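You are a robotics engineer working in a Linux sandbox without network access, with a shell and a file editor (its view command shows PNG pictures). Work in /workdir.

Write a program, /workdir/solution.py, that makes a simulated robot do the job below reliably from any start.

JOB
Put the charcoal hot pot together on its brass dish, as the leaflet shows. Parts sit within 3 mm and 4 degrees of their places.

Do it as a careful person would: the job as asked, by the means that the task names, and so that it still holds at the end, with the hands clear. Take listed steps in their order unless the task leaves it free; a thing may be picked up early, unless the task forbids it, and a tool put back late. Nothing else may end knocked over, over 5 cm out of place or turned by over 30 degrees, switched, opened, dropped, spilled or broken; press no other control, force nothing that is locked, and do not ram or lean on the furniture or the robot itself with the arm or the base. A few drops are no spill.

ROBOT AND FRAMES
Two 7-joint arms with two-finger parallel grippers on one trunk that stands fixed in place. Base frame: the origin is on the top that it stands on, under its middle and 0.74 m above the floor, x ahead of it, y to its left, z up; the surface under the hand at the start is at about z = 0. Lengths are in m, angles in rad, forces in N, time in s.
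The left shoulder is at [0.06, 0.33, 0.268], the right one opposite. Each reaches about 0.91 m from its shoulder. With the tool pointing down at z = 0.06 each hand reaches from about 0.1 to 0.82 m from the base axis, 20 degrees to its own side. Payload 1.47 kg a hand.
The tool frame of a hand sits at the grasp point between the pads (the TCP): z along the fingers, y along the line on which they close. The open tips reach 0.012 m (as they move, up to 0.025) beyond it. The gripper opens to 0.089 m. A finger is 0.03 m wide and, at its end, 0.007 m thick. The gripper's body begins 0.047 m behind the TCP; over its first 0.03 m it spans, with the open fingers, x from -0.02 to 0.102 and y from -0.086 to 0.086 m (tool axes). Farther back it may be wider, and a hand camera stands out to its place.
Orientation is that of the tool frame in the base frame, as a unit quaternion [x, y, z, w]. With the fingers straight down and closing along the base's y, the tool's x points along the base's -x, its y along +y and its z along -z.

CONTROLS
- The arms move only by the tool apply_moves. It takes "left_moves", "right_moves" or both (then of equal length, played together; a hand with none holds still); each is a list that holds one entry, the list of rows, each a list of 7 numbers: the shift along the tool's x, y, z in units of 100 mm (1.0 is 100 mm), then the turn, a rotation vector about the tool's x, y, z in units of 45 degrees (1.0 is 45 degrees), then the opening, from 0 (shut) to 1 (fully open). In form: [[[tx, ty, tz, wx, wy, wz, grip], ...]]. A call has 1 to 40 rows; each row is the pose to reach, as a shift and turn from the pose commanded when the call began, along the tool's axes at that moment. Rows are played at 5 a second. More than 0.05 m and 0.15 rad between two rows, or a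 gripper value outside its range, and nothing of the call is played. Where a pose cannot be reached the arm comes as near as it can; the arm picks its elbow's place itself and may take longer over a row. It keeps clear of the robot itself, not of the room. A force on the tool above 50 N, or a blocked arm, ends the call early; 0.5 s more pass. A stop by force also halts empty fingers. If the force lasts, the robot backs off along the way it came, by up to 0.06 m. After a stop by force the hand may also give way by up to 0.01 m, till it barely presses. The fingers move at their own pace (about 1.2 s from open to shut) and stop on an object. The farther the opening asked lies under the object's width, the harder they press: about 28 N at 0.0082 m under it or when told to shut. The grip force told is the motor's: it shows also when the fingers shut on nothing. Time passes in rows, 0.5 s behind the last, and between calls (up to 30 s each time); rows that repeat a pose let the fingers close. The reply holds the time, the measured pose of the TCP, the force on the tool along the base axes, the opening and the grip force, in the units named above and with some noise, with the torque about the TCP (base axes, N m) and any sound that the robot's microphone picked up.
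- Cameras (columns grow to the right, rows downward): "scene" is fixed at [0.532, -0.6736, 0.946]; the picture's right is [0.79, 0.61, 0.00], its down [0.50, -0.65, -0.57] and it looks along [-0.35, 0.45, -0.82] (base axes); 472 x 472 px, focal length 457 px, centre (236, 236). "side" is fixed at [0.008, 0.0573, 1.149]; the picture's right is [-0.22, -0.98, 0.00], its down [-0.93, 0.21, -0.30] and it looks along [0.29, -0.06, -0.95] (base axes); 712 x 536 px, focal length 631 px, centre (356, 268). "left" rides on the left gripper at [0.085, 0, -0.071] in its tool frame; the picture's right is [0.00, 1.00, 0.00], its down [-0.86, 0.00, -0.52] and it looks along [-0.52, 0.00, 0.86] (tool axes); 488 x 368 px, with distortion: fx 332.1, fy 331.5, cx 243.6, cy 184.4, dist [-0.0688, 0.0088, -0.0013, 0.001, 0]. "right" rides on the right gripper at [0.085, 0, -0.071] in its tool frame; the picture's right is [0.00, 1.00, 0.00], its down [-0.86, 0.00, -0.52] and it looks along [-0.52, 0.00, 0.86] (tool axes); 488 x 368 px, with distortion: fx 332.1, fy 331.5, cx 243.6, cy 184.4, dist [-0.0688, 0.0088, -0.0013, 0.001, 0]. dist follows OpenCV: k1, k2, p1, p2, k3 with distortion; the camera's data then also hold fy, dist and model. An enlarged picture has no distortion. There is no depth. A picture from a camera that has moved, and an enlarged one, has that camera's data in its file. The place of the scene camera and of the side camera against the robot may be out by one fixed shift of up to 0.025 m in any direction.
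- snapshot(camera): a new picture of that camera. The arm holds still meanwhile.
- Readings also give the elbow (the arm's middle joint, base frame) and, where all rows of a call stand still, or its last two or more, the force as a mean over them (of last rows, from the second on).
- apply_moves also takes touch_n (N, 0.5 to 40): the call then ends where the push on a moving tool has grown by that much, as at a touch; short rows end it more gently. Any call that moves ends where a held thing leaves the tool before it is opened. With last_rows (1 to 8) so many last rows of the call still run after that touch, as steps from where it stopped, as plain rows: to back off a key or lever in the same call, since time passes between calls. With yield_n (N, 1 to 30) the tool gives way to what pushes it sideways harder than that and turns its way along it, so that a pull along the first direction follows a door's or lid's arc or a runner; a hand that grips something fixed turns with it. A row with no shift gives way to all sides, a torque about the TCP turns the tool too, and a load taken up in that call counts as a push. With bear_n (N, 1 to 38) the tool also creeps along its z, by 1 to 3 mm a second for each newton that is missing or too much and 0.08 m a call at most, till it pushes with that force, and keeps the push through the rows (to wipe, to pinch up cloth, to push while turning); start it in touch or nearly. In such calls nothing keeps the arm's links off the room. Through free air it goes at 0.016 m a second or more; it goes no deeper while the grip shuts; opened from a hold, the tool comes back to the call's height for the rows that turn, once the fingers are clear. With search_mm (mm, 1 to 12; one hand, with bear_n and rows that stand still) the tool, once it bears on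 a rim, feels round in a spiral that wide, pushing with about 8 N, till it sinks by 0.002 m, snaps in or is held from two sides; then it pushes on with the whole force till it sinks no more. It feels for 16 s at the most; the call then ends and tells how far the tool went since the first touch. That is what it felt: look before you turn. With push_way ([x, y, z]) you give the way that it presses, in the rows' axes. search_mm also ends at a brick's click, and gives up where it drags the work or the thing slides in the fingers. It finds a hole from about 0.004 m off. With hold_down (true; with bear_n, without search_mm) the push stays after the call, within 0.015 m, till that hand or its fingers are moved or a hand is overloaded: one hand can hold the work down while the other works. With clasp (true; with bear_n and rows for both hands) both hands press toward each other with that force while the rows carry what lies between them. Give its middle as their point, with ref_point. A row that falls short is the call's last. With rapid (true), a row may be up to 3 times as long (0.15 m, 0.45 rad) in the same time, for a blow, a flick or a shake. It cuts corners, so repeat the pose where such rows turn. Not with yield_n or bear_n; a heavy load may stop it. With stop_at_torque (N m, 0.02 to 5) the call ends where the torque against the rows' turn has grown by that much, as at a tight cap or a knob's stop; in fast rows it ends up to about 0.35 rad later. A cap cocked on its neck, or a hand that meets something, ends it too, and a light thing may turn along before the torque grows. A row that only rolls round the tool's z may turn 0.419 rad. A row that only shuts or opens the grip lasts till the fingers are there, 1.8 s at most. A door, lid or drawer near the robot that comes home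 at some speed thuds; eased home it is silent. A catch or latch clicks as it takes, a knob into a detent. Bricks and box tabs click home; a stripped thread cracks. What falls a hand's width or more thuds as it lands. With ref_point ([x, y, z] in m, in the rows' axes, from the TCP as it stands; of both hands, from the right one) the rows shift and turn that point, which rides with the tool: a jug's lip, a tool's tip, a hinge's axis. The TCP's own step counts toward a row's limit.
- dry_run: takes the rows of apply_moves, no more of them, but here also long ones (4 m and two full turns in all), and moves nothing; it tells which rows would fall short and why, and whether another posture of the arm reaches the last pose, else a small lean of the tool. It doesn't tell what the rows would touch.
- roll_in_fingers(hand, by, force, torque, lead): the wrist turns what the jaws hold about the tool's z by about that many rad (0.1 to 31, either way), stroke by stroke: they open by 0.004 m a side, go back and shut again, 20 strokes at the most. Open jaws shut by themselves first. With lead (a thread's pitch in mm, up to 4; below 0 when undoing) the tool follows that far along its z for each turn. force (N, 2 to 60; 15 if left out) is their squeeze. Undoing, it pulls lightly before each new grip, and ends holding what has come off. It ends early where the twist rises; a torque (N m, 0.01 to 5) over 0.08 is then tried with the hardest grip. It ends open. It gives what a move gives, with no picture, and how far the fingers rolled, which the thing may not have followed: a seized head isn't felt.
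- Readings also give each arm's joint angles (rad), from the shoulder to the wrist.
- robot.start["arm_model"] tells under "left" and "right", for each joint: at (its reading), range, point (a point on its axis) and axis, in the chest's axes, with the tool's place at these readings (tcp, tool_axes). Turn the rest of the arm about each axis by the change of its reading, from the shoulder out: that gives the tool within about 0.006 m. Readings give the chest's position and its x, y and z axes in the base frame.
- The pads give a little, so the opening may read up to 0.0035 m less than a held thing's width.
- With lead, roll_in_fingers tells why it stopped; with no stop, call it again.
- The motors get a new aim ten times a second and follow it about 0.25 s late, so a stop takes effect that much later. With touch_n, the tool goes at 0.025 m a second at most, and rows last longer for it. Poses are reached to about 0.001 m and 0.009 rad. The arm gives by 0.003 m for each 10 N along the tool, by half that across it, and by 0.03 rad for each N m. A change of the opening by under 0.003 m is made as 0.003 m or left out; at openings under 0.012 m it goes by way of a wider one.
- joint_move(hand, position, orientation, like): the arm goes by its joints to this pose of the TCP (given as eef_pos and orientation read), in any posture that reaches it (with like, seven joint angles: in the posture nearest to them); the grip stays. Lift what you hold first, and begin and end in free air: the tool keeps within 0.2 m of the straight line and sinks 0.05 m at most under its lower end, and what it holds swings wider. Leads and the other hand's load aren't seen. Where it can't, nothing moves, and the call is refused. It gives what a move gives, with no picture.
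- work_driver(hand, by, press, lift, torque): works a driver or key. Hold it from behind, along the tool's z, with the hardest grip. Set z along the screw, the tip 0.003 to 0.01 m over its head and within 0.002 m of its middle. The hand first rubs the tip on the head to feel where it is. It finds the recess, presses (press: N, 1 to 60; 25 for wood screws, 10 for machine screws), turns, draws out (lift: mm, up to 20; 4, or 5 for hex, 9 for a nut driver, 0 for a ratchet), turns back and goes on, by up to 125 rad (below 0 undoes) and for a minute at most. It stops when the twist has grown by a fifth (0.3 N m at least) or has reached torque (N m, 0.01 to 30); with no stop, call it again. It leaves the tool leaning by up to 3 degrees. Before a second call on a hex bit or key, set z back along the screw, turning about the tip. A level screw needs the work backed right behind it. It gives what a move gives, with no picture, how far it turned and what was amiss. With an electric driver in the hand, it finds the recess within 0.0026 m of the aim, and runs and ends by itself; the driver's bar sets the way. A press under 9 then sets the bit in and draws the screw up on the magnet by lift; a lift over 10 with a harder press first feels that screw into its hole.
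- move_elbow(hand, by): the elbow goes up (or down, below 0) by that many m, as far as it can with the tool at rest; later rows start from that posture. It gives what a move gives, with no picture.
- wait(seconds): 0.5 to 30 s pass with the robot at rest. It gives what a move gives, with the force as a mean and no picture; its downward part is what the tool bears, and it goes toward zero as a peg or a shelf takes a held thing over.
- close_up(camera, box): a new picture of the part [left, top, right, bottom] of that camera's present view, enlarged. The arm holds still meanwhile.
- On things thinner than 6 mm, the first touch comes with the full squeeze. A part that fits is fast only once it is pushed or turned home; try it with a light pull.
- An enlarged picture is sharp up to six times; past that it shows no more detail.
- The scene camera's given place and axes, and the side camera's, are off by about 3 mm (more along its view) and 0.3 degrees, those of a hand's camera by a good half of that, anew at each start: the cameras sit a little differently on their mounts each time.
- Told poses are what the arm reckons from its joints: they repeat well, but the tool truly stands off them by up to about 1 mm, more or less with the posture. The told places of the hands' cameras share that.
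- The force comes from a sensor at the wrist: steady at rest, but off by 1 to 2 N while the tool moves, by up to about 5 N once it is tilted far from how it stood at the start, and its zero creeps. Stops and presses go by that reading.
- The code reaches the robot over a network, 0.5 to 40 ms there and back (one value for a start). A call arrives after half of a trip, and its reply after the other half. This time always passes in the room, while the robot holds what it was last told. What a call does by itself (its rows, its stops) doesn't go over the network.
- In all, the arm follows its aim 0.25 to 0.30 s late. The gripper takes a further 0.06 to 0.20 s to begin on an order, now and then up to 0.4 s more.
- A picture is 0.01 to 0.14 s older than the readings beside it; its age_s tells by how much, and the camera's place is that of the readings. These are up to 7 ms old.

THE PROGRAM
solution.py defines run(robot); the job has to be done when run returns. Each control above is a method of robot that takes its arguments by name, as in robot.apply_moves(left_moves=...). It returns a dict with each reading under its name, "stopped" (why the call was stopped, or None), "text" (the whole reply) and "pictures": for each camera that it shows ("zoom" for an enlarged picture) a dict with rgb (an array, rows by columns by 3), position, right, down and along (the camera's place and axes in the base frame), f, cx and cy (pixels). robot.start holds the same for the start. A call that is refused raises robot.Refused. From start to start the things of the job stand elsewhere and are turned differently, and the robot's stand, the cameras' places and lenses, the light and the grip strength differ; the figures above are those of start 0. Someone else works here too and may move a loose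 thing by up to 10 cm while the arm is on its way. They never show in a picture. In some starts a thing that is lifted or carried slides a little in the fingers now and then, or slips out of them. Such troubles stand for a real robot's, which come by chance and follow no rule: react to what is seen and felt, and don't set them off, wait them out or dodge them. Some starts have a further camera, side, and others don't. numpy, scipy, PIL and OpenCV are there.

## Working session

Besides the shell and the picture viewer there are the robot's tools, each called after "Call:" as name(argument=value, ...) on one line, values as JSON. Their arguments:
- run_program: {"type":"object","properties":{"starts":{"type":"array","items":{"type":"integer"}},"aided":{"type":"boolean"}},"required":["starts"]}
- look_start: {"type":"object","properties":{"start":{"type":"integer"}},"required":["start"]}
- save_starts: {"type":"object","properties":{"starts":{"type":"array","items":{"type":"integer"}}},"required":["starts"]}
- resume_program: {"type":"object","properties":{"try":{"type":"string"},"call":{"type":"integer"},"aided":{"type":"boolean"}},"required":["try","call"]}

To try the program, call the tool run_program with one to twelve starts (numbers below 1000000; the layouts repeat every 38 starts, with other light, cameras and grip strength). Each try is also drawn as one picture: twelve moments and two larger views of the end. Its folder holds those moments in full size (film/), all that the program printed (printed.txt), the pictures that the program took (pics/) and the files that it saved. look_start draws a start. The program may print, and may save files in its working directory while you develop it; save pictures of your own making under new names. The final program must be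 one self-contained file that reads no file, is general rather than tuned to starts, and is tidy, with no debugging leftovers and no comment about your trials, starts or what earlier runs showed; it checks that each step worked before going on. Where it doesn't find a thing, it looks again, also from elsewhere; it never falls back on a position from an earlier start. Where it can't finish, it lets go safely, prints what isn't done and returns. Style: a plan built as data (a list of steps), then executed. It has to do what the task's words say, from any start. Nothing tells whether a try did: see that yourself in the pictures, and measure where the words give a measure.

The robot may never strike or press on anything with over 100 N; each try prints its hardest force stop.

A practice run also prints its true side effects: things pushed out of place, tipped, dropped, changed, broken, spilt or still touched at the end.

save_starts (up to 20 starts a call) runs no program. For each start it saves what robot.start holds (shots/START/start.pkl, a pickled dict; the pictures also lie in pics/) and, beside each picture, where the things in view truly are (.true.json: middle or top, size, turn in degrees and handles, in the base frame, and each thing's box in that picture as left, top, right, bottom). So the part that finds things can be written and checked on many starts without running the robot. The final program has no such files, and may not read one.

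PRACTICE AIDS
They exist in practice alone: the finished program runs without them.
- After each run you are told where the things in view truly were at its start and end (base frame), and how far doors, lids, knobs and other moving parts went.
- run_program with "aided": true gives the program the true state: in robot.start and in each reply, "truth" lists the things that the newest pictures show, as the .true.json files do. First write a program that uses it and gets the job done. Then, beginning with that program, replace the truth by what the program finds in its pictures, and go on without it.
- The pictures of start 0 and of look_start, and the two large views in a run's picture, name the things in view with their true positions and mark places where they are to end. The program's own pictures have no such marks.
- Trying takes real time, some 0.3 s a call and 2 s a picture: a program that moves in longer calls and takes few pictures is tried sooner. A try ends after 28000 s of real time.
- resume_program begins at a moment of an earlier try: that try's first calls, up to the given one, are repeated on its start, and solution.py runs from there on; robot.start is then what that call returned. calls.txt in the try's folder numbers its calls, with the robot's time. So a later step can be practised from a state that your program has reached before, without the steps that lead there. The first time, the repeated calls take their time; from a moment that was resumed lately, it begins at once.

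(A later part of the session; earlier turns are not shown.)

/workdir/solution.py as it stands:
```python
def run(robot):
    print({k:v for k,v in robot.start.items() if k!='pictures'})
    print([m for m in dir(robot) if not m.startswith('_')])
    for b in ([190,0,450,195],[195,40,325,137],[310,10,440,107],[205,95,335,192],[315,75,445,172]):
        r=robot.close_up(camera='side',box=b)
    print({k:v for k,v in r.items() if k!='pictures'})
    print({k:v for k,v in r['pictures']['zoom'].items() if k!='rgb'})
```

View /workdir/pics/m_side2.png

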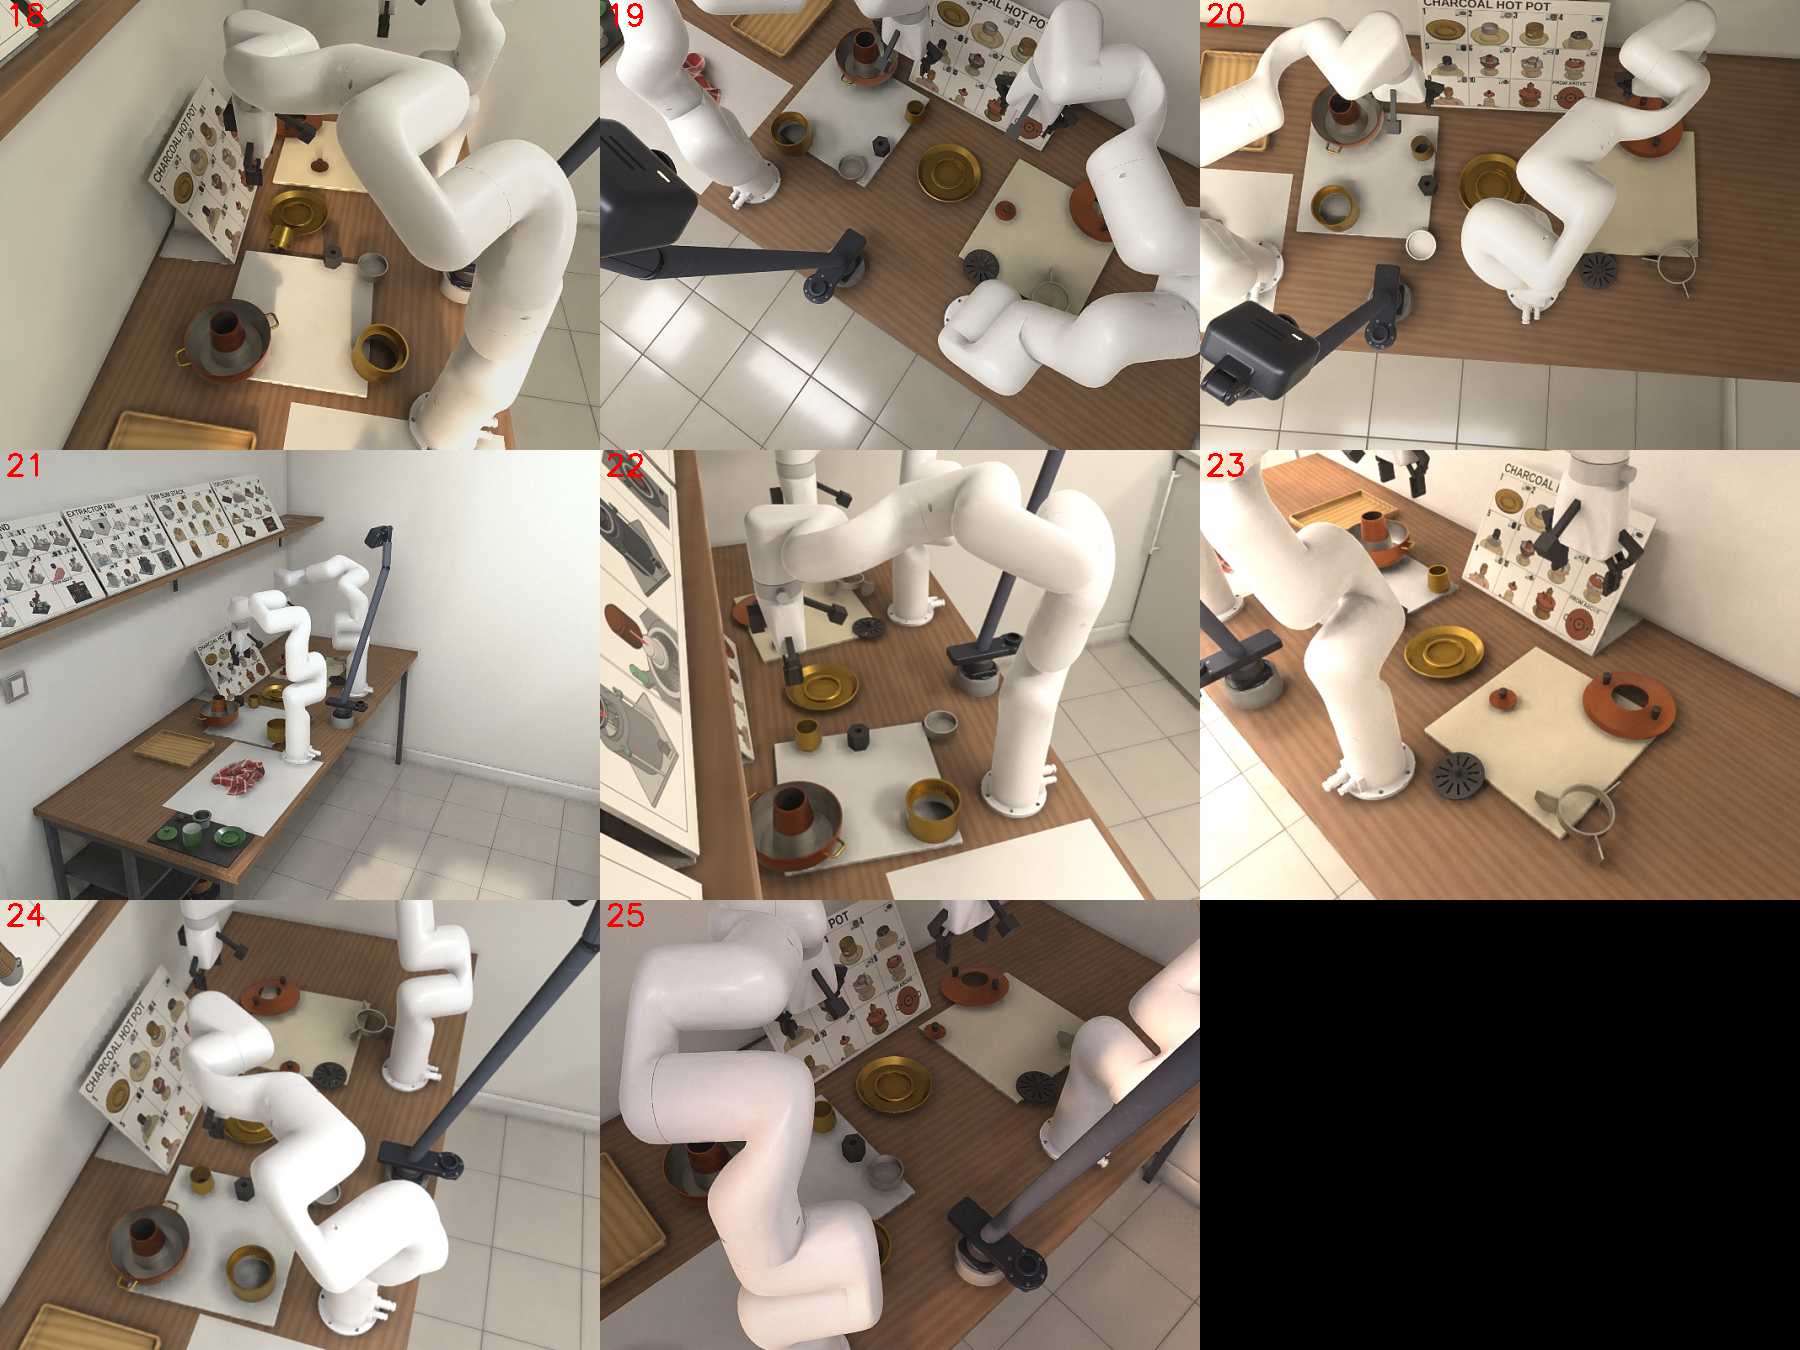

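View /workdir/pics/m_scene0.png

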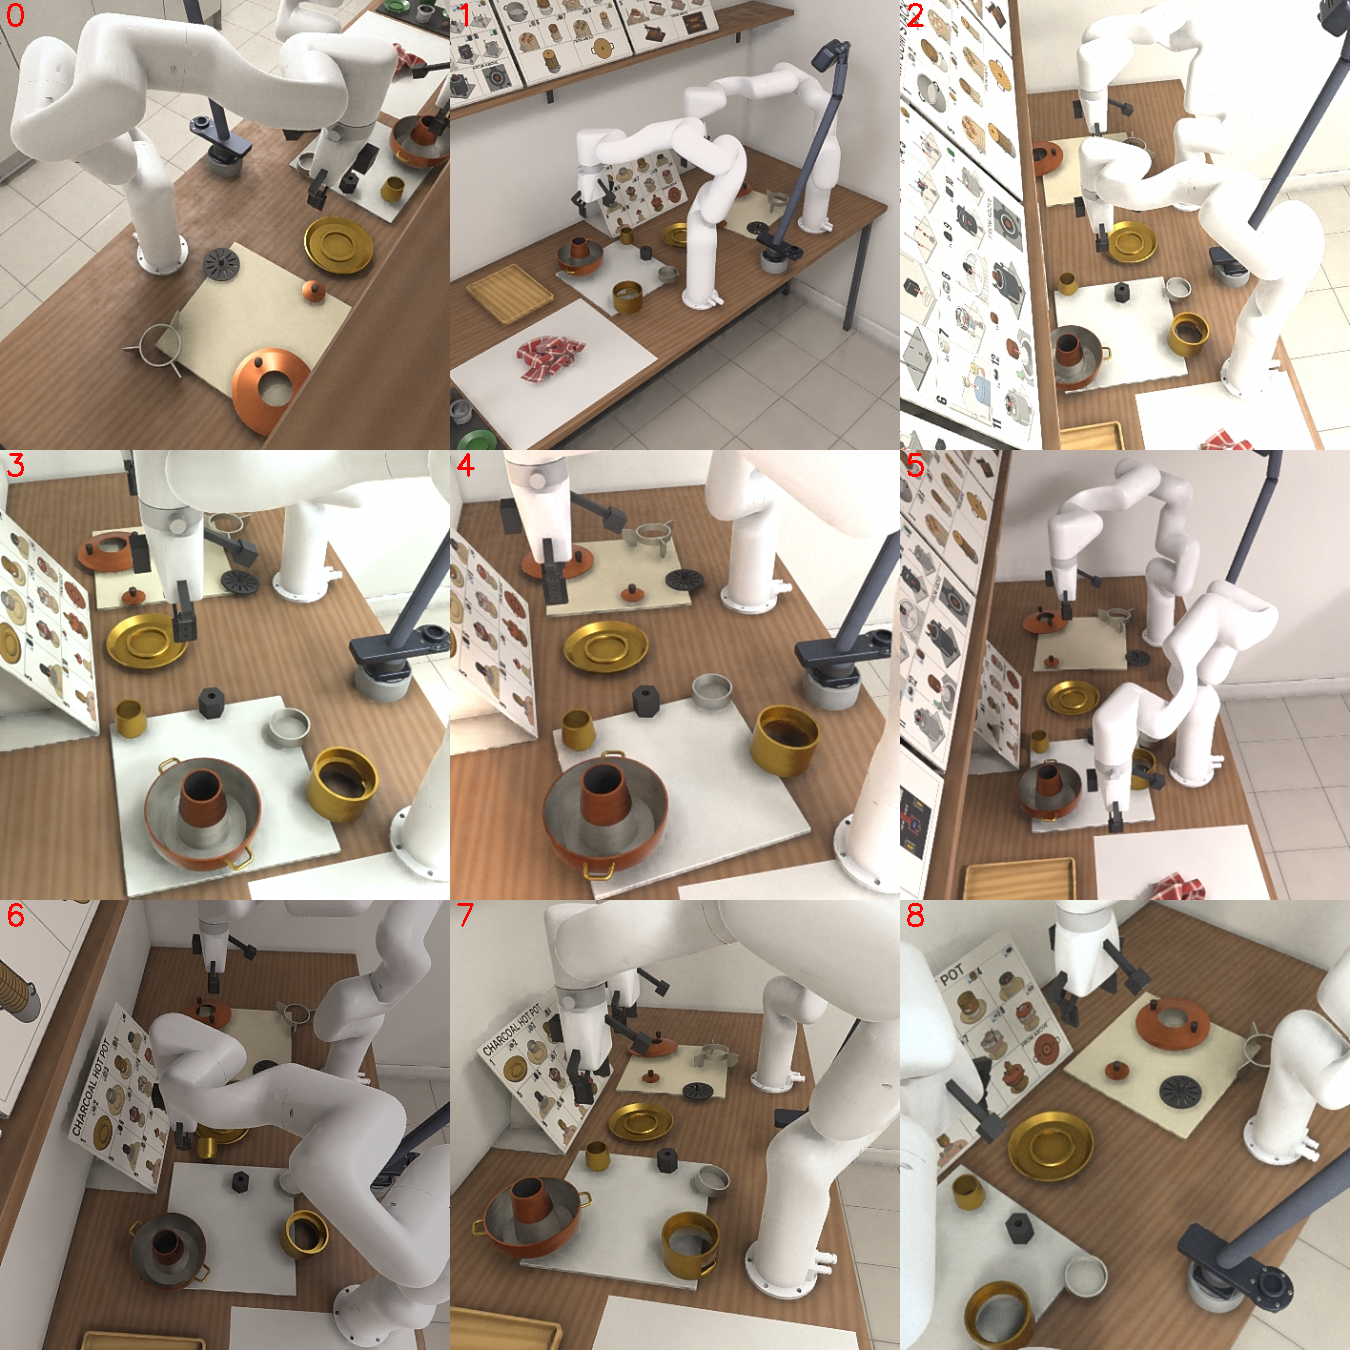

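```bash
mkdir -p /workdir/dev; cd /workdir; cat > dev/base0.py <<'EOF'
import numpy as np, pickle, time
from scipy.spatial.transform import Rotation as Rot
SH={'left':np.array([0.06,0.33]),'right':np.array([0.06,-0.33])}
def wrap(a): return (a+np.pi)%(2*np.pi)-np.pi
def down(yaw,pitch=0): return Rot.from_euler('z',yaw).as_matrix()@np.diag([1.,-1,-1])@Rot.from_euler('y',pitch).as_matrix()
class Arm:
    def __init__(s,robot,name):
        s.robot=robot;s.name=name;s.read(robot.start);s.grip=1
    def read(s,r):
        s.last=r
        if s.name+'_eef_pos' in r:
            s.p=np.array(r[s.name+'_eef_pos']);s.R=Rot.from_quat(r[s.name+'_orientation']).as_matrix();s.q=r[s.name+'_joint angles']
        return r
    def az(s,p): d=p[:2]-SH[s.name];return np.arctan2(d[1],d[0])
    def polar(s,p,R):
        d=p[:2]-SH[s.name];a=np.arctan2(d[1],d[0])
        ax=np.cross([0,0,-1],R[:,2]);n=np.linalg.norm(ax)
        sw=ax/max(n,1e-9)*np.arctan2(n,-R[2,2])
        R0=Rot.from_rotvec(-sw).as_matrix()@R
        return np.array([np.hypot(*d),a,p[2],wrap(np.arctan2(R0[1,0],R0[0,0])-a),sw[0],sw[1]])
    def unpolar(s,v):
        return np.r_[SH[s.name]+v[0]*np.array([np.cos(v[1]),np.sin(v[1])]),v[2]],Rot.from_rotvec([v[4],v[5],0]).as_matrix()@down(v[1]+v[3])
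    def row(s,p,R,g): return [float(x) for x in np.r_[s.R.T@(p-s.p)*10,Rot.from_matrix(s.R.T@R).as_rotvec()/(np.pi/4),g]]
    def play(s,poses,**k):
        for i in range(0,len(poses),12 if not k else 40):
            r=s.read(s.robot.apply_moves(**{s.name+'_moves':[[s.row(p,R,s.grip) for p,R in poses[i:i+(12 if not k else 40)]]]},**k))
            if r['stopped']: print('STOP',r['stopped']);break
        return r
    def go(s,p,R,step=0.04,**k):
        p=np.array(p,float)
        a,b=s.polar(s.p,s.R),s.polar(p,R);d=b-a
        n=int(max(np.linalg.norm([d[0],d[1]*max(a[0],b[0]),d[2]])/step,(abs(d[1]+d[3])+np.hypot(d[4],d[5]))/0.13))+1
        r=s.play([s.unpolar(a+d*(i+1)/n) for i in range(n)],**k)
        print(s.name,'go',p.round(3),'err',((s.p-p)*1000).round(1),np.degrees(Rot.from_matrix(s.R.T@R).magnitude()).round(2),'q',s.q,'t',r['time'])
        return r
    def hold(s,w):
        s.grip=w/0.089;r=s.play([(s.p,s.R)]);print('grip',r[s.name+'_opening'],r[s.name+'_grasp_force'],r[s.name+'_ft_force']);return r
    def view(s,c,rel,dist,pitch=0):
        c=np.array(c);R=down(s.az(c)+rel,pitch)
        return s.go(c-R@(np.array([0.085,0,-0.071])+dist*np.array([-0.35,0,0.937])),R)
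def proj(pic,X):
    d=np.array(X)-pic['position'];z=d@pic['along']
    return np.array([pic['cx']+pic['f']*(d@pic['right'])/z,pic['cy']+pic['f']*(d@pic['down'])/z]),z
EOF
cat dev/base0.py > solution.py; cat >> solution.py <<'EOF'
def run(robot):
    T={t['name']:t for t in robot.start['truth']}
    L,Rr=Arm(robot,'left'),Arm(robot,'right')
    data=[]
    Rr.go([0.25,-0.6,0.3],down(-1.0))
    print(Rr.last['text'],list(Rr.last['pictures']), list(Rr.last))
    for A,names in ((L,['brass dish','ash pan','brass fire stand','charcoal briquette','copper hot pot','chimney pipe']),(Rr,['iron grate','broth divider','copper ring lid','damper cap'])):
        for n in names:
            c=np.array(T[n]['centre']);sz=np.linalg.norm(T[n]['size'][::2])
            for rel,pitch in ((-1.5,0),(0,0.36),(1.5,0),(1.5,-0.5)):
                if pitch<0 and A is L and n in('copper hot pot',): pitch=-0.7
                A.view(c,rel,0.36 if sz>0.15 or pitch<0 else 0.28,pitch)
                t=time.time()
                r=robot.snapshot(camera=A.name);pic=r['pictures'][A.name]
                uv,z=proj(pic,c);h=max(31,sz*0.56/z*332);w=h*488/368
                box=[max(0,uv[0]-w),max(0,uv[1]-h),min(488,uv[0]+w),min(368,uv[1]+h)]
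                r2=robot.close_up(camera=A.name,box=[int(b) for b in box])
                data.append(dict(name=n,pic=dict(pic),zoom=dict(r2['pictures']['zoom']),p=A.p,R=A.R,truth=T[n],box=box))
                print(time.time()-t)
            A.view(c,1.5,0.36,0)
        if A is L: L.go([0.25,0.6,0.3],down(1.0))
    print(r['text'],list(r))
    print(robot.dry_run(right_moves=[[Rr.row(np.array([0.06+x,-0.33,0.03]),down(0),1) for x in (0.3,0.2,0.16,0.14,0.12,0.1)]]))
    pickle.dump(data,open('data.pkl','wb'))
EOF
```

```text
(no output)
```

Call:
run_program(starts=[0], aided=true)

```text
start 0: the program crashed; ended at 49 s after 41 calls; force stops 0; side effects: none; picture: runs/004_start0/film.png
truly, at the start (base frame, m): brass dish middle [0.394, -0.05, 0.01], turned 5.0 degrees; ash pan middle [0.201, 0.129, 0.023], turned 163.0 degrees; brass fire stand middle [0.207, 0.302, 0.041], turned -27.0 degrees; iron grate middle [0.198, -0.271, 0.025], turned 29.0 degrees; charcoal briquette middle [0.322, 0.128, 0.03], turned -117.0 degrees; copper hot pot middle [0.414, 0.361, 0.07], turned -98.0 degrees; broth divider middle [0.214, -0.524, 0.026], turned 133.0 degrees; copper ring lid middle [0.465, -0.437, 0.032], turned 161.0 degrees; chimney pipe middle [0.425, 0.174, 0.036], turned -171.0 degrees; damper cap middle [0.413, -0.199, 0.027], turned 78.0 degrees; white board middle [0.314, 0.258, 0.005], turned -92.0 degrees; cream board middle [0.354, -0.345, 0.005], turned -86.0 degrees; hot pot leaflet middle [0.646, -0.038, 0.133], turned -92.0 degrees
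truly, at the end (base frame, m): brass dish middle [0.394, -0.05, 0.01], turned 5.0 degrees; ash pan middle [0.201, 0.129, 0.023], turned 163.0 degrees; brass fire stand middle [0.207, 0.302, 0.041], turned -27.0 degrees; iron grate middle [0.198, -0.271, 0.025], turned 29.0 degrees; charcoal briquette middle [0.322, 0.128, 0.03], turned -117.0 degrees; copper hot pot middle [0.414, 0.361, 0.07], turned -98.0 degrees; broth divider middle [0.214, -0.524, 0.026], turned 133.0 degrees; copper ring lid middle [0.465, -0.437, 0.032], turned 161.0 degrees; chimney pipe middle [0.425, 0.174, 0.036], turned -171.0 degrees; damper cap middle [0.413, -0.199, 0.027], turned 78.0 degrees; white board middle [0.314, 0.258, 0.005], turned -92.0 degrees; cream board middle [0.354, -0.345, 0.005], turned -86.0 degrees
0.4] 0.12 q [1.463, -0.405, -0.559, 2.367, -0.328, 0.778, 0.246] t 15.0
1.0227923393249512
left go [ 0.427 -0.025  0.276] err [0.3 0.5 0.3] 0.5 q [1.29, 0.126, -0.553, 1.772, 0.066, 1.26, 1.377] t 19.1
0.8925199508666992
left go [0.524 0.049 0.224] err [-1.3 -1.6 -0.7] 0.55 q [0.822, 0.538, -0.627, 1.44, 0.681, 1.63, 0.768] t 20.5
1.0086557865142822
left go [ 0.427 -0.025  0.276] err [ 0.3  1.  -0.8] 0.44 q [1.375, 0.131, -0.646, 1.778, 0.08, 1.255, 1.363] t 21.9
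left go [0.191 0.121 0.214] err [ 0.1 -0.1  0. ] 0.23 q [1.749, -0.993, -0.59, 2.709, -0.494, 1.363, -0.951] t 28.7
0.8575568199157715
left go [0.169 0.174 0.207] err [-0.5 -0.1 -0.3] 0.44 q [1.168, -1.688, -0.159, 3.11, -0.229, 1.37, 0.209] t 32.8
0.8097929954528809
left go [0.212 0.136 0.214] err [-0.1  0.1 -0.4] 0.29 q [0.775, -0.819, 0.11, 2.738, 0.087, 1.223, 1.36] t 37.0
1.1596388816833496
left go [0.341 0.213 0.237] err [-1.  -0.6  0.4] 0.31 q [0.686, -0.307, -0.485, 2.3, 0.204, 1.477, 0.733] t 39.4
0.9307541847229004
left go [0.236 0.15  0.289] err [1.6 0.5 1. ] 0.37 q [0.735, -0.803, 0.037, 2.517, 0.03, 1.426, 1.302] t 41.6
left go [0.205 0.289 0.232] err [-0.4  0.6  0. ] 0.46 q [0.663, -1.333, -0.237, 2.845, -0.227, 1.621, -1.087] t 47.2
0.8914492130279541
Traceback (most recent call last):
  File "solution.py", line 55, in run
    A.view(c,rel,0.36 if sz>0.15 or pitch<0 else 0.28,pitch)
    ~~~~~~^^^^^^^^^^^^^^^^^^^^^^^^^^^^^^^^^^^^^^^^^^^^^^^^^^
  File "solution.py", line 40, in view
    return s.go(c-R@(np.array([0.085,0,-0.071])+dist*np.array([-0.35,0,0.937])),R)
           ~~~~^^^^^^^^^^^^^^^^^^^^^^^^^^^^^^^^^^^^^^^^^^^^^^^^^^^^^^^^^^^^^^^^^^^
  File "solution.py", line 33, in go
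    r=s.play([s.unpolar(a+d*(i+1)/n) for i in range(n)],**k)
  File "solution.py", line 26, in play
    r=s.read(s.robot.apply_moves(**{s.name+'_moves':[[s.row(p,R,s.grip) for p,R in poses[i:i+(12 if not k else 40)]]]},**k))
             ~~~~~~~~~~~~~~~~~~~^^^^^^^^^^^^^^^^^^^^^^^^^^^^^^^^^^^^^^^^^^^^^^^^^^^^^^^^^^^^^^^^^^^^^^^^^^^^^^^^^^^^^^^^^^^
Refused: row 1 steps farther than a row can; nothing moved
```

```bash
cd /workdir; head -c 2600 runs/004_start0/printed.txt; ls runs/004_start0/pics | head -20; tail -5 runs/004_start0/calls.txt
```

```text
right go [ 0.25 -0.6   0.3 ] err [-0.1 -0.2  0.8] 0.22 q [-0.298, -0.6, -0.506, 2.299, -0.283, 1.389, 0.328] t 8.1
time: 8.1
left_eef_pos: [0.4512, 0.2323, 0.2569]
left_orientation: [0.001, 1.0, 0.001, 0.0]
left_ft_force: [0.0, 0.0, 0.0]
left_wrist_torque: [-0.01, 0.0, 0.01]
left_opening: 0.0889
left_grasp_force: 0.0
left_joint angles: [1.382, -0.473, -0.977, 2.19, -0.408, 1.257, -2.55]
left_elbow: [0.0832, 0.4439, 0.5419]
right_eef_pos: [0.2499, -0.6002, 0.3008]
right_orientation: [0.877, -0.481, 0.001, 0.0]
right_ft_force: [-0.1, -0.3, 0.0]
right_wrist_torque: [0.04, -0.01, -0.01]
right_opening: 0.0889
right_grasp_force: 0.1
right_joint angles: [-0.298, -0.6, -0.506, 2.299, -0.283, 1.389, 0.328]
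right_elbow: [-0.0689, -0.317, 0.5359]
right joints allow a turn about the tool's z of: [4.189, -4.538]
chest position: [0.0002, 0.0, 0.268]
chest axes: [[1.0, 0.0, 0.0], [0.0, 1.0, 0.0], [0.0, 0.0, 1.0]] [] ['stopped', 'text', 'time', 'left_eef_pos', 'left_orientation', 'left_ft_force', 'left_wrist_torque', 'left_opening', 'left_grasp_force', 'left_joint angles', 'left_elbow', 'right_eef_pos', 'right_orientation', 'right_ft_force', 'right_wrist_torque', 'right_opening', 'right_grasp_force', 'right_joint angles', 'right_elbow', "right joints allow a turn about the tool's z of", 'chest position', 'chest axes', 'truth', 'pictures']
left go [ 0.365 -0.079  0.276] err [ 0.3 -0.1  0.4] 0.14 q [1.667, 0.157, -0.796, 1.763, 0.12, 1.272, -1.51] t 10.7
0.8586187362670898
left go [ 0.357 -0.008  0.274] err [ 0.2 -0.2 -0.4] 0.12 q [1.463, -0.405, -0.559, 2.367, -0.328, 0.778, 0.246] t 15.0
1.0227923393249512
left go [ 0.427 -0.025  0.276] err [0.3 0.5 0.3] 0.5 q [1.29, 0.126, -0.553, 1.772, 0.066, 1.26, 1.377] t 19.1
0.8925199508666992
left go [0.524 0.049 0.224] err [-1.3 -1.6 -0.7] 0.55 q [0.822, 0.538, -0.627, 1.44, 0.681, 1.63, 0.768] t 20.5
1.0086557865142822
left go [ 0.427 -0.025  0.276] err [ 0.3  1.  -0.8] 0.44 q [1.375, 0.131, -0.646, 1.778, 0.08, 1.255, 1.363] t 21.9
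left go [0.191 0.121 0.214] err [ 0.1 -0.1  0. ] 0.23 q [1.749, -0.993, -0.59, 2.709, -0.494, 1.363, -0.951] t 28.7
0.8575568199157715
left go [0.169 0.174 0.207] err [-0.5 -0.1 -0.3] 0.44 q [1.168, -1.688, -0.159, 3.11, -0.229, 1.37, 0.209] t 32.8
0.8097929954528809
left go [0.212 0.136 0.214] err [-0.1  0.1 -0.4] 0.29 q [0.775, -0.819, 0.11, 2.738, 0.087, 1.223, 1.36] t 37.0
1.1596388816833496
left go [0.341 0.213 0.237] err [-1.  -0.6  0.4] 0.31 q [0.686, -0.307, -0.485, 2.3, 0.204, 1.477, 0.733] t 39.4
0.9307541847229004
left go [0.236 0.15  0.289] err [1.6 0.5 1. ] 0.37 q [0.735, -0.803, 0.037000_left.json
000_left.png
000_right.json
000_right.png
000_scene.json
000_scene.png
000_side.json
000_side.png
006_left.json
006_left.png
007_zoom.json
007_zoom.png
011_left.json
011_left.png
012_zoom.json
012_zoom.png
016_left.json
016_left.png
017_zoom.json
017_zoom.png
36 44.7 s apply_moves
37 47.2 s apply_moves
38 47.2 s snapshot
39 47.2 s close_up
40 49.0 s apply_moves
```

```bash
cd /workdir; python3 - <<'EOF'
s=open('dev/base0.py').read()
s=s.replace("""        r=s.play([s.unpolar(a+d*(i+1)/n) for i in range(n)],**k)
""","""        dr=s.robot.dry_run(**{s.name+'_moves':[[s.row(*s.unpolar(a+d*(i+1)/10),s.grip) for i in range(10)]]})
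        if 'short' in dr['text'] or 'not' in dr['text']:
            print('DRY',s.name,p.round(3),b.round(2),{k:v for k,v in dr.items() if k in('text','stopped')}); return None
        s.dr=dr['text']
        r=s.play([s.unpolar(a+d*(i+1)/n) for i in range(n)],**k)
""")
open('dev/base0.py','w').write(s)
EOF
cat dev/base0.py > solution.py; cat >> solution.py <<'EOF'
def run(robot):
    T={t['name']:t for t in robot.start['truth']}
    L,Rr=Arm(robot,'left'),Arm(robot,'right')
    data=[]
    Rr.go([0.25,-0.6,0.3],down(-1.0))
    print(Rr.dr)
    for A,names in ((L,['brass dish','ash pan','brass fire stand','charcoal briquette','copper hot pot','chimney pipe']),(Rr,['iron grate','broth divider','copper ring lid','damper cap'])):
        for n in names:
            c=np.array(T[n]['centre']);sz=np.linalg.norm(T[n]['size'][::2])
            for rel,pitch in ((-1.5,-0.5),(-1.5,0),(0,0.36),(1.5,0),(1.5,-0.5)):
                if pitch<0 and c[0]>0.38: rel*=1.4
                if pitch<0 and n in('copper hot pot',): pitch=-0.7
                if not A.view(c,rel,0.36 if sz>0.15 or pitch<0 else 0.28,pitch): continue
                r=robot.snapshot(camera=A.name);pic=r['pictures'][A.name]
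                uv,z=proj(pic,c);h=max(31,sz*0.56/z*332);w=h*488/368
                box=[max(0,uv[0]-w),max(0,uv[1]-h),min(488,uv[0]+w),min(368,uv[1]+h)]
                r2=robot.close_up(camera=A.name,box=[int(b) for b in box])
                data.append(dict(name=n,hand=A.name,pic=dict(pic),zoom=dict(r2['pictures']['zoom']),p=A.p,R=A.R,truth=T[n],box=box))
            A.view(c,1.5,0.36,0)
        if A is L: L.go([0.25,0.6,0.3],down(1.0))
    print(r['text'],list(r))
    for yaw in (0,1,1.57,2.2,-1,-1.57,-2.2):
      Rr.go([0.4,-0.33,0.25],down(yaw))
      print(yaw,robot.dry_run(right_moves=[[Rr.row(np.array([0.06+x,-0.33,0.03]),down(yaw),1) for x in (0.3,0.2,0.18,0.16,0.14,0.12,0.1)]])['text'])
    pickle.dump(data,open('data.pkl','wb'))
EOF
```

```text
(no output)
```

Call:
run_program(starts=[4], aided=true)

```text
start 4: the program ran to its end; ended at 192 s after 243 calls; force stops 0; side effects: none; picture: runs/005_start4/film.png
truly, at the start (base frame, m): brass dish middle [0.393, -0.195, 0.01], turned -14.0 degrees; ash pan middle [0.22, -0.016, 0.023], turned -45.0 degrees; brass fire stand middle [0.137, 0.133, 0.038], turned -113.0 degrees; iron grate middle [0.191, -0.418, 0.025], turned 87.0 degrees; charcoal briquette middle [0.341, -0.006, 0.03], turned 17.0 degrees; copper hot pot middle [0.43, 0.235, 0.07], turned 79.0 degrees; broth divider middle [0.253, -0.597, 0.033], turned -107.0 degrees; copper ring lid middle [0.478, -0.553, 0.032], turned -30.0 degrees; chimney pipe middle [0.461, 0.049, 0.036], turned -69.0 degrees; damper cap middle [0.319, -0.37, 0.027], turned -168.0 degrees; hot pot leaflet middle [0.637, -0.181, 0.133], turned -87.0 degrees; cream board middle [0.346, -0.492, 0.005], turned -92.0 degrees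; white board middle [0.324, 0.148, 0.005], turned -81.0 degrees
truly, at the end (base frame, m): brass dish middle [0.393, -0.195, 0.01], turned -14.0 degrees; ash pan middle [0.22, -0.016, 0.023], turned -45.0 degrees; brass fire stand middle [0.137, 0.133, 0.038], turned -113.0 degrees; iron grate middle [0.191, -0.418, 0.025], turned 87.0 degrees; charcoal briquette middle [0.341, -0.006, 0.03], turned 17.0 degrees; copper hot pot middle [0.43, 0.235, 0.07], turned 79.0 degrees; broth divider middle [0.253, -0.597, 0.033], turned -107.0 degrees; copper ring lid middle [0.478, -0.553, 0.032], turned -30.0 degrees; chimney pipe middle [0.461, 0.049, 0.036], turned -69.0 degrees; damper cap middle [0.319, -0.37, 0.027], turned -168.0 degrees; red towel middle [0.171, 0.567, 0.023], its own corners [[0.176, 0.679, 0.002], [0.113, 0.552, 0.002], [0.152, 0.452, 0.001], [0.255, 0.627, 0.001]], 23% lying open; cream board middle [0.346, -0.492, 0.005], turned -92.0 degrees; hot pot leaflet middle [0.637, -0.181, 0.133], turned -87.0 degrees; bamboo tray middle [0.528, 0.5, 0.011], turned -90.0 degrees
t: row 4, 5, 6, 7 (row 4: joint 4 at its end (1 is at the shoulder); short by 0.02 m and 0.0 rad; no clear posture reaches the last pose from here; it does with the tool turned by [-0.367, 0.367, 0.0] rad about the base axes)
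right go [ 0.4  -0.33  0.25] err [-0.3 -0.6 -0.5] 0.25 q [0.777, -0.59, -0.649, 2.4, -0.363, 1.257, -0.67] t 188.7
1 right hand would fall short: row 4, 5, 6, 7 (row 4: joint 4 at its end (1 is at the shoulder); short by 0.02 m and 0.0 rad; no clear posture reaches the last pose from here)
right go [ 0.4  -0.33  0.25] err [ 0.1  0.5 -0.2] 0.13 q [0.911, -0.654, -0.745, 2.393, -0.443, 1.292, -1.162] t 190.2
1.57 right hand would fall short: row 4, 5, 6, 7 (row 4: joint 4 at its end (1 is at the shoulder); short by 0.02 m and 0.0 rad; no clear posture reaches the last pose from here)
right go [ 0.4  -0.33  0.25] err [-0.2 -0.3  0.5] 0.13 q [1.052, -0.747, -0.836, 2.381, -0.541, 1.351, -1.7] t 191.8
2.2 right hand would fall short: row 4, 5, 6, 7 (row 4: joint 4 at its end (1 is at the shoulder); short by 0.02 m and 0.0 rad; no clear posture reaches the last pose from here)
DRY right [ 0.4  -0.33  0.25] [ 0.34  0.    0.25 -1.    0.    0.  ] {'stopped': None, 'text': 'right hand would fall short: row 10 (row 10: joint 2, 7 at its end (1 is at the shoulder); short by 0.001 m and 0.908 rad; another posture of the arm reaches the last pose)'}
-1 right hand would fall short: row 1, 2, 3, 4, 5, 6, 7 (row 1: joint 2, 7 at its end (1 is at the shoulder); short by 0.085 m and 1.169 rad; no clear posture reaches the last pose from here)
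DRY right [ 0.4  -0.33  0.25] [ 0.34  0.    0.25 -1.57  0.    0.  ] {'stopped': None, 'text': 'right hand would fall short: row 9, 10 (row 9: joint 2, 7 at its end (1 is at the shoulder); short by 0.002 m and 0.698 rad; another posture of the arm reaches the last pose)'}
-1.57 right hand would fall short: row 1, 2, 3, 4, 5, 6, 7 (row 1: joint 2, 7 at its end (1 is at the shoulder); short by 0.057 m and 0.646 rad; no clear posture reaches the last pose from here)
DRY right [ 0.4  -0.33  0.25] [ 0.34  0.    0.25 -2.2   0.    0.  ] {'stopped': None, 'text': 'right hand would fall short: row 8, 9 (row 8: joint 2, 7 at its end (1 is at the shoulder); short by 0.001 m and 0.576 rad; another posture of the arm reaches the last pose)'}
-2.2 right hand would fall short: row 1, 2, 3, 4, 5, 6, 7 (row 1: joint 7 at its end (1 is at the shoulder); short by 0.005 m and 0.07 rad; no clear posture reaches the last pose from here)
```

```bash
cd /workdir; grep -v "^DRY" runs/005_start4/printed.txt | cut -c1-130 | awk 'NR<4 || NR%4==0' | head -30;  grep "^DRY" runs/005_start4/printed.txt | cut -c1-260 | head -12; python3 - <<'EOF'
import pickle,numpy as np,cv2
D=pickle.load(open('/workdir/runs/005_start4/data.pkl','rb'))
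print({k:v for k,v in D[0]['pic'].items() if k!='rgb'},{k:v for k,v in D[0]['zoom'].items() if k!='rgb'},D[0]['zoom']['rgb'].shape,D[0]['box'])
ims=[]
for i,d in enumerate(D):
    im=cv2.resize(d['zoom']['rgb'][...,::-1],(390,294)).copy();cv2.putText(im,str(i),(5,25),0,1,(0,0,255),2);ims.append(im)
print(len(ims))
while len(ims)%25: ims.append(ims[0]*0)
for k in range(len(ims)//25):
    cv2.imwrite(f'/workdir/pics/z{k}.png',np.vstack([np.hstack(ims[k*25+i:k*25+i+5]) for i in (0,5,10,15,20)]))
EOF
```

```text
right go [ 0.25 -0.6   0.3 ] err [ 0.2 -0.4 -0.1] 0.45 q [-0.667, -0.518, -0.232, 2.302, -0.112, 1.354, 0.152] t 4.5
every row is in reach
left go [ 0.36  -0.219  0.276] err [ 0.7  0.1 -0.3] 0.33 q [0.89, 0.574, 0.286, 1.133, -0.157, 1.452, -1.353] t 6.5
left go [ 0.363 -0.148  0.274] err [-0.1 -0.4 -0.8] 0.52 q [0.862, 0.045, 0.147, 1.984, -0.009, 0.745, 0.0] t 10.7
left go [ 0.209 -0.022  0.214] err [ 0.2 -0.2 -0.2] 0.46 q [1.03, -0.278, 0.131, 2.367, 0.047, 1.051, -1.513] t 26.5
left go [ 0.258 -0.001  0.289] err [-0.  -0.5 -1.3] 0.42 q [0.258, -0.408, 0.656, 2.178, 0.251, 1.299, 1.175] t 37.8
left go [0.293 0.182 0.252] err [-0.8  0.5  0.3] 0.18 q [-0.108, -0.379, 0.367, 2.313, 0.37, 1.639, 0.447] t 54.6
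left go [0.352 0.002 0.221] err [ 0.3 -0.   1. ] 0.3 q [-0.241, -0.187, 1.035, 2.157, 0.178, 1.086, 1.332] t 70.3
left go [0.423 0.195 0.336] err [-0.5  1.   1.1] 0.26 q [0.211, -0.318, 0.12, 2.047, 0.04, 1.407, -1.435] t 83.2
left go [0.443 0.274 0.336] err [ 0.9  1.1 -1.1] 0.49 q [-0.62, -0.393, 0.621, 2.04, 0.225, 1.433, 1.189] t 97.9
left go [0.487 0.081 0.302] err [0.4 1.2 0.4] 0.16 q [-0.387, 0.08, 0.949, 1.77, -0.066, 1.323, 1.466] t 111.5
right go [ 0.199 -0.408  0.216] err [ 0.6  0.1 -1. ] 0.22 q [-0.03, -1.33, -0.314, 2.882, -0.309, 1.578, -1.021] t 128.9
right go [ 0.264 -0.59   0.224] err [-0.  -0.5  0.4] 0.27 q [-0.168, -0.599, -0.639, 2.484, -0.375, 1.187, -1.126] t 143.1
right go [ 0.429 -0.527  0.296] err [0.6 0.1 0.6] 0.23 q [-0.154, -0.494, -0.291, 2.409, -0.208, 0.857, 0.161] t 155.3
right go [ 0.306 -0.533  0.241] err [-0.2  0.1 -0.7] 0.48 q [-0.276, -0.283, -0.604, 2.257, 0.208, 1.47, 0.757] t 170.8
right go [ 0.355 -0.21   0.241] err [0.6 0.6 0.4] 0.26 q [1.0, -0.234, -0.342, 2.232, -0.379, 1.546, -0.569] t 182.4
0 right hand would fall short: row 4, 5, 6, 7 (row 4: joint 4 at its end (1 is at the shoulder); short by 0.02 m and 0.0 rad; no c
1.57 right hand would fall short: row 4, 5, 6, 7 (row 4: joint 4 at its end (1 is at the shoulder); short by 0.02 m and 0.0 rad; n
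-1.57 right hand would fall short: row 1, 2, 3, 4, 5, 6, 7 (row 1: joint 2, 7 at its end (1 is at the shoulder); short by 0.057 m 
DRY left [ 0.229 -0.201  0.224] [ 0.56 -1.26  0.22 -1.84  0.02 -0.5 ] {'stopped': None, 'text': 'left hand would fall short: row 10 (row 10: the arm would meet the other arm; short by 0.025 m and 0.035 rad; no clear posture reaches the last pose from here; it 
DRY left [ 0.077 -0.095  0.237] [ 0.43 -1.53  0.24 -1.11  0.24 -0.44] {'stopped': None, 'text': 'left hand would fall short: row 6, 7, 8, 9, 10 (row 6: the arm would meet the other arm; short by 0.037 m and 0.314 rad; no clear posture reaches the last pose fro
DRY left [-0.011  0.063  0.252] [ 0.28 -1.83  0.25 -0.87  0.21 -0.45] {'stopped': None, 'text': "left hand would fall short: row 7, 8, 9, 10 (row 7: the arm would meet the robot's body; short by 0.015 m and 0.175 rad; no clear posture reaches the last pose fro
DRY left [ 0.223 -0.12   0.244] [ 0.48 -1.22  0.24 -1.15  0.35 -0.36] {'stopped': None, 'text': 'left hand would fall short: row 10 (row 10: the arm would meet the other arm; short by 0.013 m and 0.122 rad; no clear posture reaches the last pose from here; it 
DRY left [ 0.312 -0.019  0.25 ] [ 0.43 -0.95  0.25 -1.77  0.21 -0.45] {'stopped': None, 'text': "left hand would fall short: row 8, 9, 10 (row 8: the arm would meet the robot's body; short by 0.008 m and 1.326 rad; another posture of the arm reaches the last p
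DRY left [0.454 0.038 0.227] [ 0.49 -0.64  0.23 -1.47  0.    0.  ] {'stopped': None, 'text': 'left hand would fall short: row 10 (row 10: joint 7 at its end (1 is at the shoulder); short by 0.004 m and 0.873 rad; another posture of the arm reaches the last pos
DRY right [ 0.145 -0.387  0.209] [ 0.1  -0.59  0.21  0.   -0.2  -0.3 ] {'stopped': None, 'text': "right hand would fall short: row 2, 3, 4, 5, 6, 7, 8, 9, 10 (row 2: the arm would meet the robot's body; short by 0.006 m and 0.14 rad; no clear posture reaches t
DRY right [ 0.127 -0.702  0.247] [ 0.38 -1.39  0.25 -1.05  0.32 -0.38] {'stopped': None, 'text': 'right hand would fall short: row 10 (row 10: joint 2, 7 at its end (1 is at the shoulder); short by 0.009 m and 1.1 rad; another posture of the arm reaches the la
DRY right [ 0.243 -0.605  0.224] [ 0.33 -0.98  0.22 -1.46  0.    0.  ] {'stopped': None, 'text': 'right hand would fall short: row 10 (row 10: joint 2, 7 at its end (1 is at the shoulder); short by 0.004 m and 0.489 rad; another posture of the arm reaches the 
DRY right [ 0.339 -0.639  0.246] [ 0.42 -0.84  0.25 -1.75  0.26 -0.43] {'stopped': None, 'text': 'right hand would fall short: row 10 (row 10: joint 2, 7 at its end (1 is at the shoulder); short by 0.003 m and 0.559 rad; another posture of the arm reaches the 
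DRY right [ 0.4  -0.33  0.25] [ 0.34  0.    0.25 -1.    0.    0.  ] {'stopped': None, 'text': 'right hand would fall short: row 10 (row 10: joint 2, 7 at its end (1 is at the shoulder); short by 0.001 m and 0.908 rad; another posture of the arm reaches the las
DRY right [ 0.4  -0.33  0.25] [ 0.34  0.    0.25 -1.57  0.    0.  ] {'stopped': None, 'text': 'right hand would fall short: row 9, 10 (row 9: joint 2, 7 at its end (1 is at the shoulder); short by 0.002 m and 0.698 rad; another posture of the arm reaches the l
{'position': array([ 0.2927, -0.2701,  0.3463]), 'right': array([-0.5964,  0.8028, -0.0012]), 'down': array([0.6869, 0.511 , 0.5169]), 'along': array([ 0.4154,  0.3075, -0.8561]), 'f': 332.1, 'cx': 243.6, 'cy': 184.4, 'fy': 331.5, 'dist': array([-0.0688,  0.0088, -0.0013,  0.001 ,  0.    ]), 'model': 'radial', 'age_s': 0.016} {'position': array([ 0.2924, -0.2701,  0.3463]), 'right': array([-0.5956,  0.8033, -0.001 ]), 'down': array([0.6876, 0.5105, 0.5164]), 'along': array([ 0.4153,  0.3069, -0.8564]), 'f': 671.8, 'cx': 243.5, 'cy': 317.7, 'age_s': 0.036} (372, 488, 3) [np.float64(126.2271036830998), np.float64(32.58796124821119), np.float64(362.6207009401637), np.float64(210.8519854092758)]
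40
```

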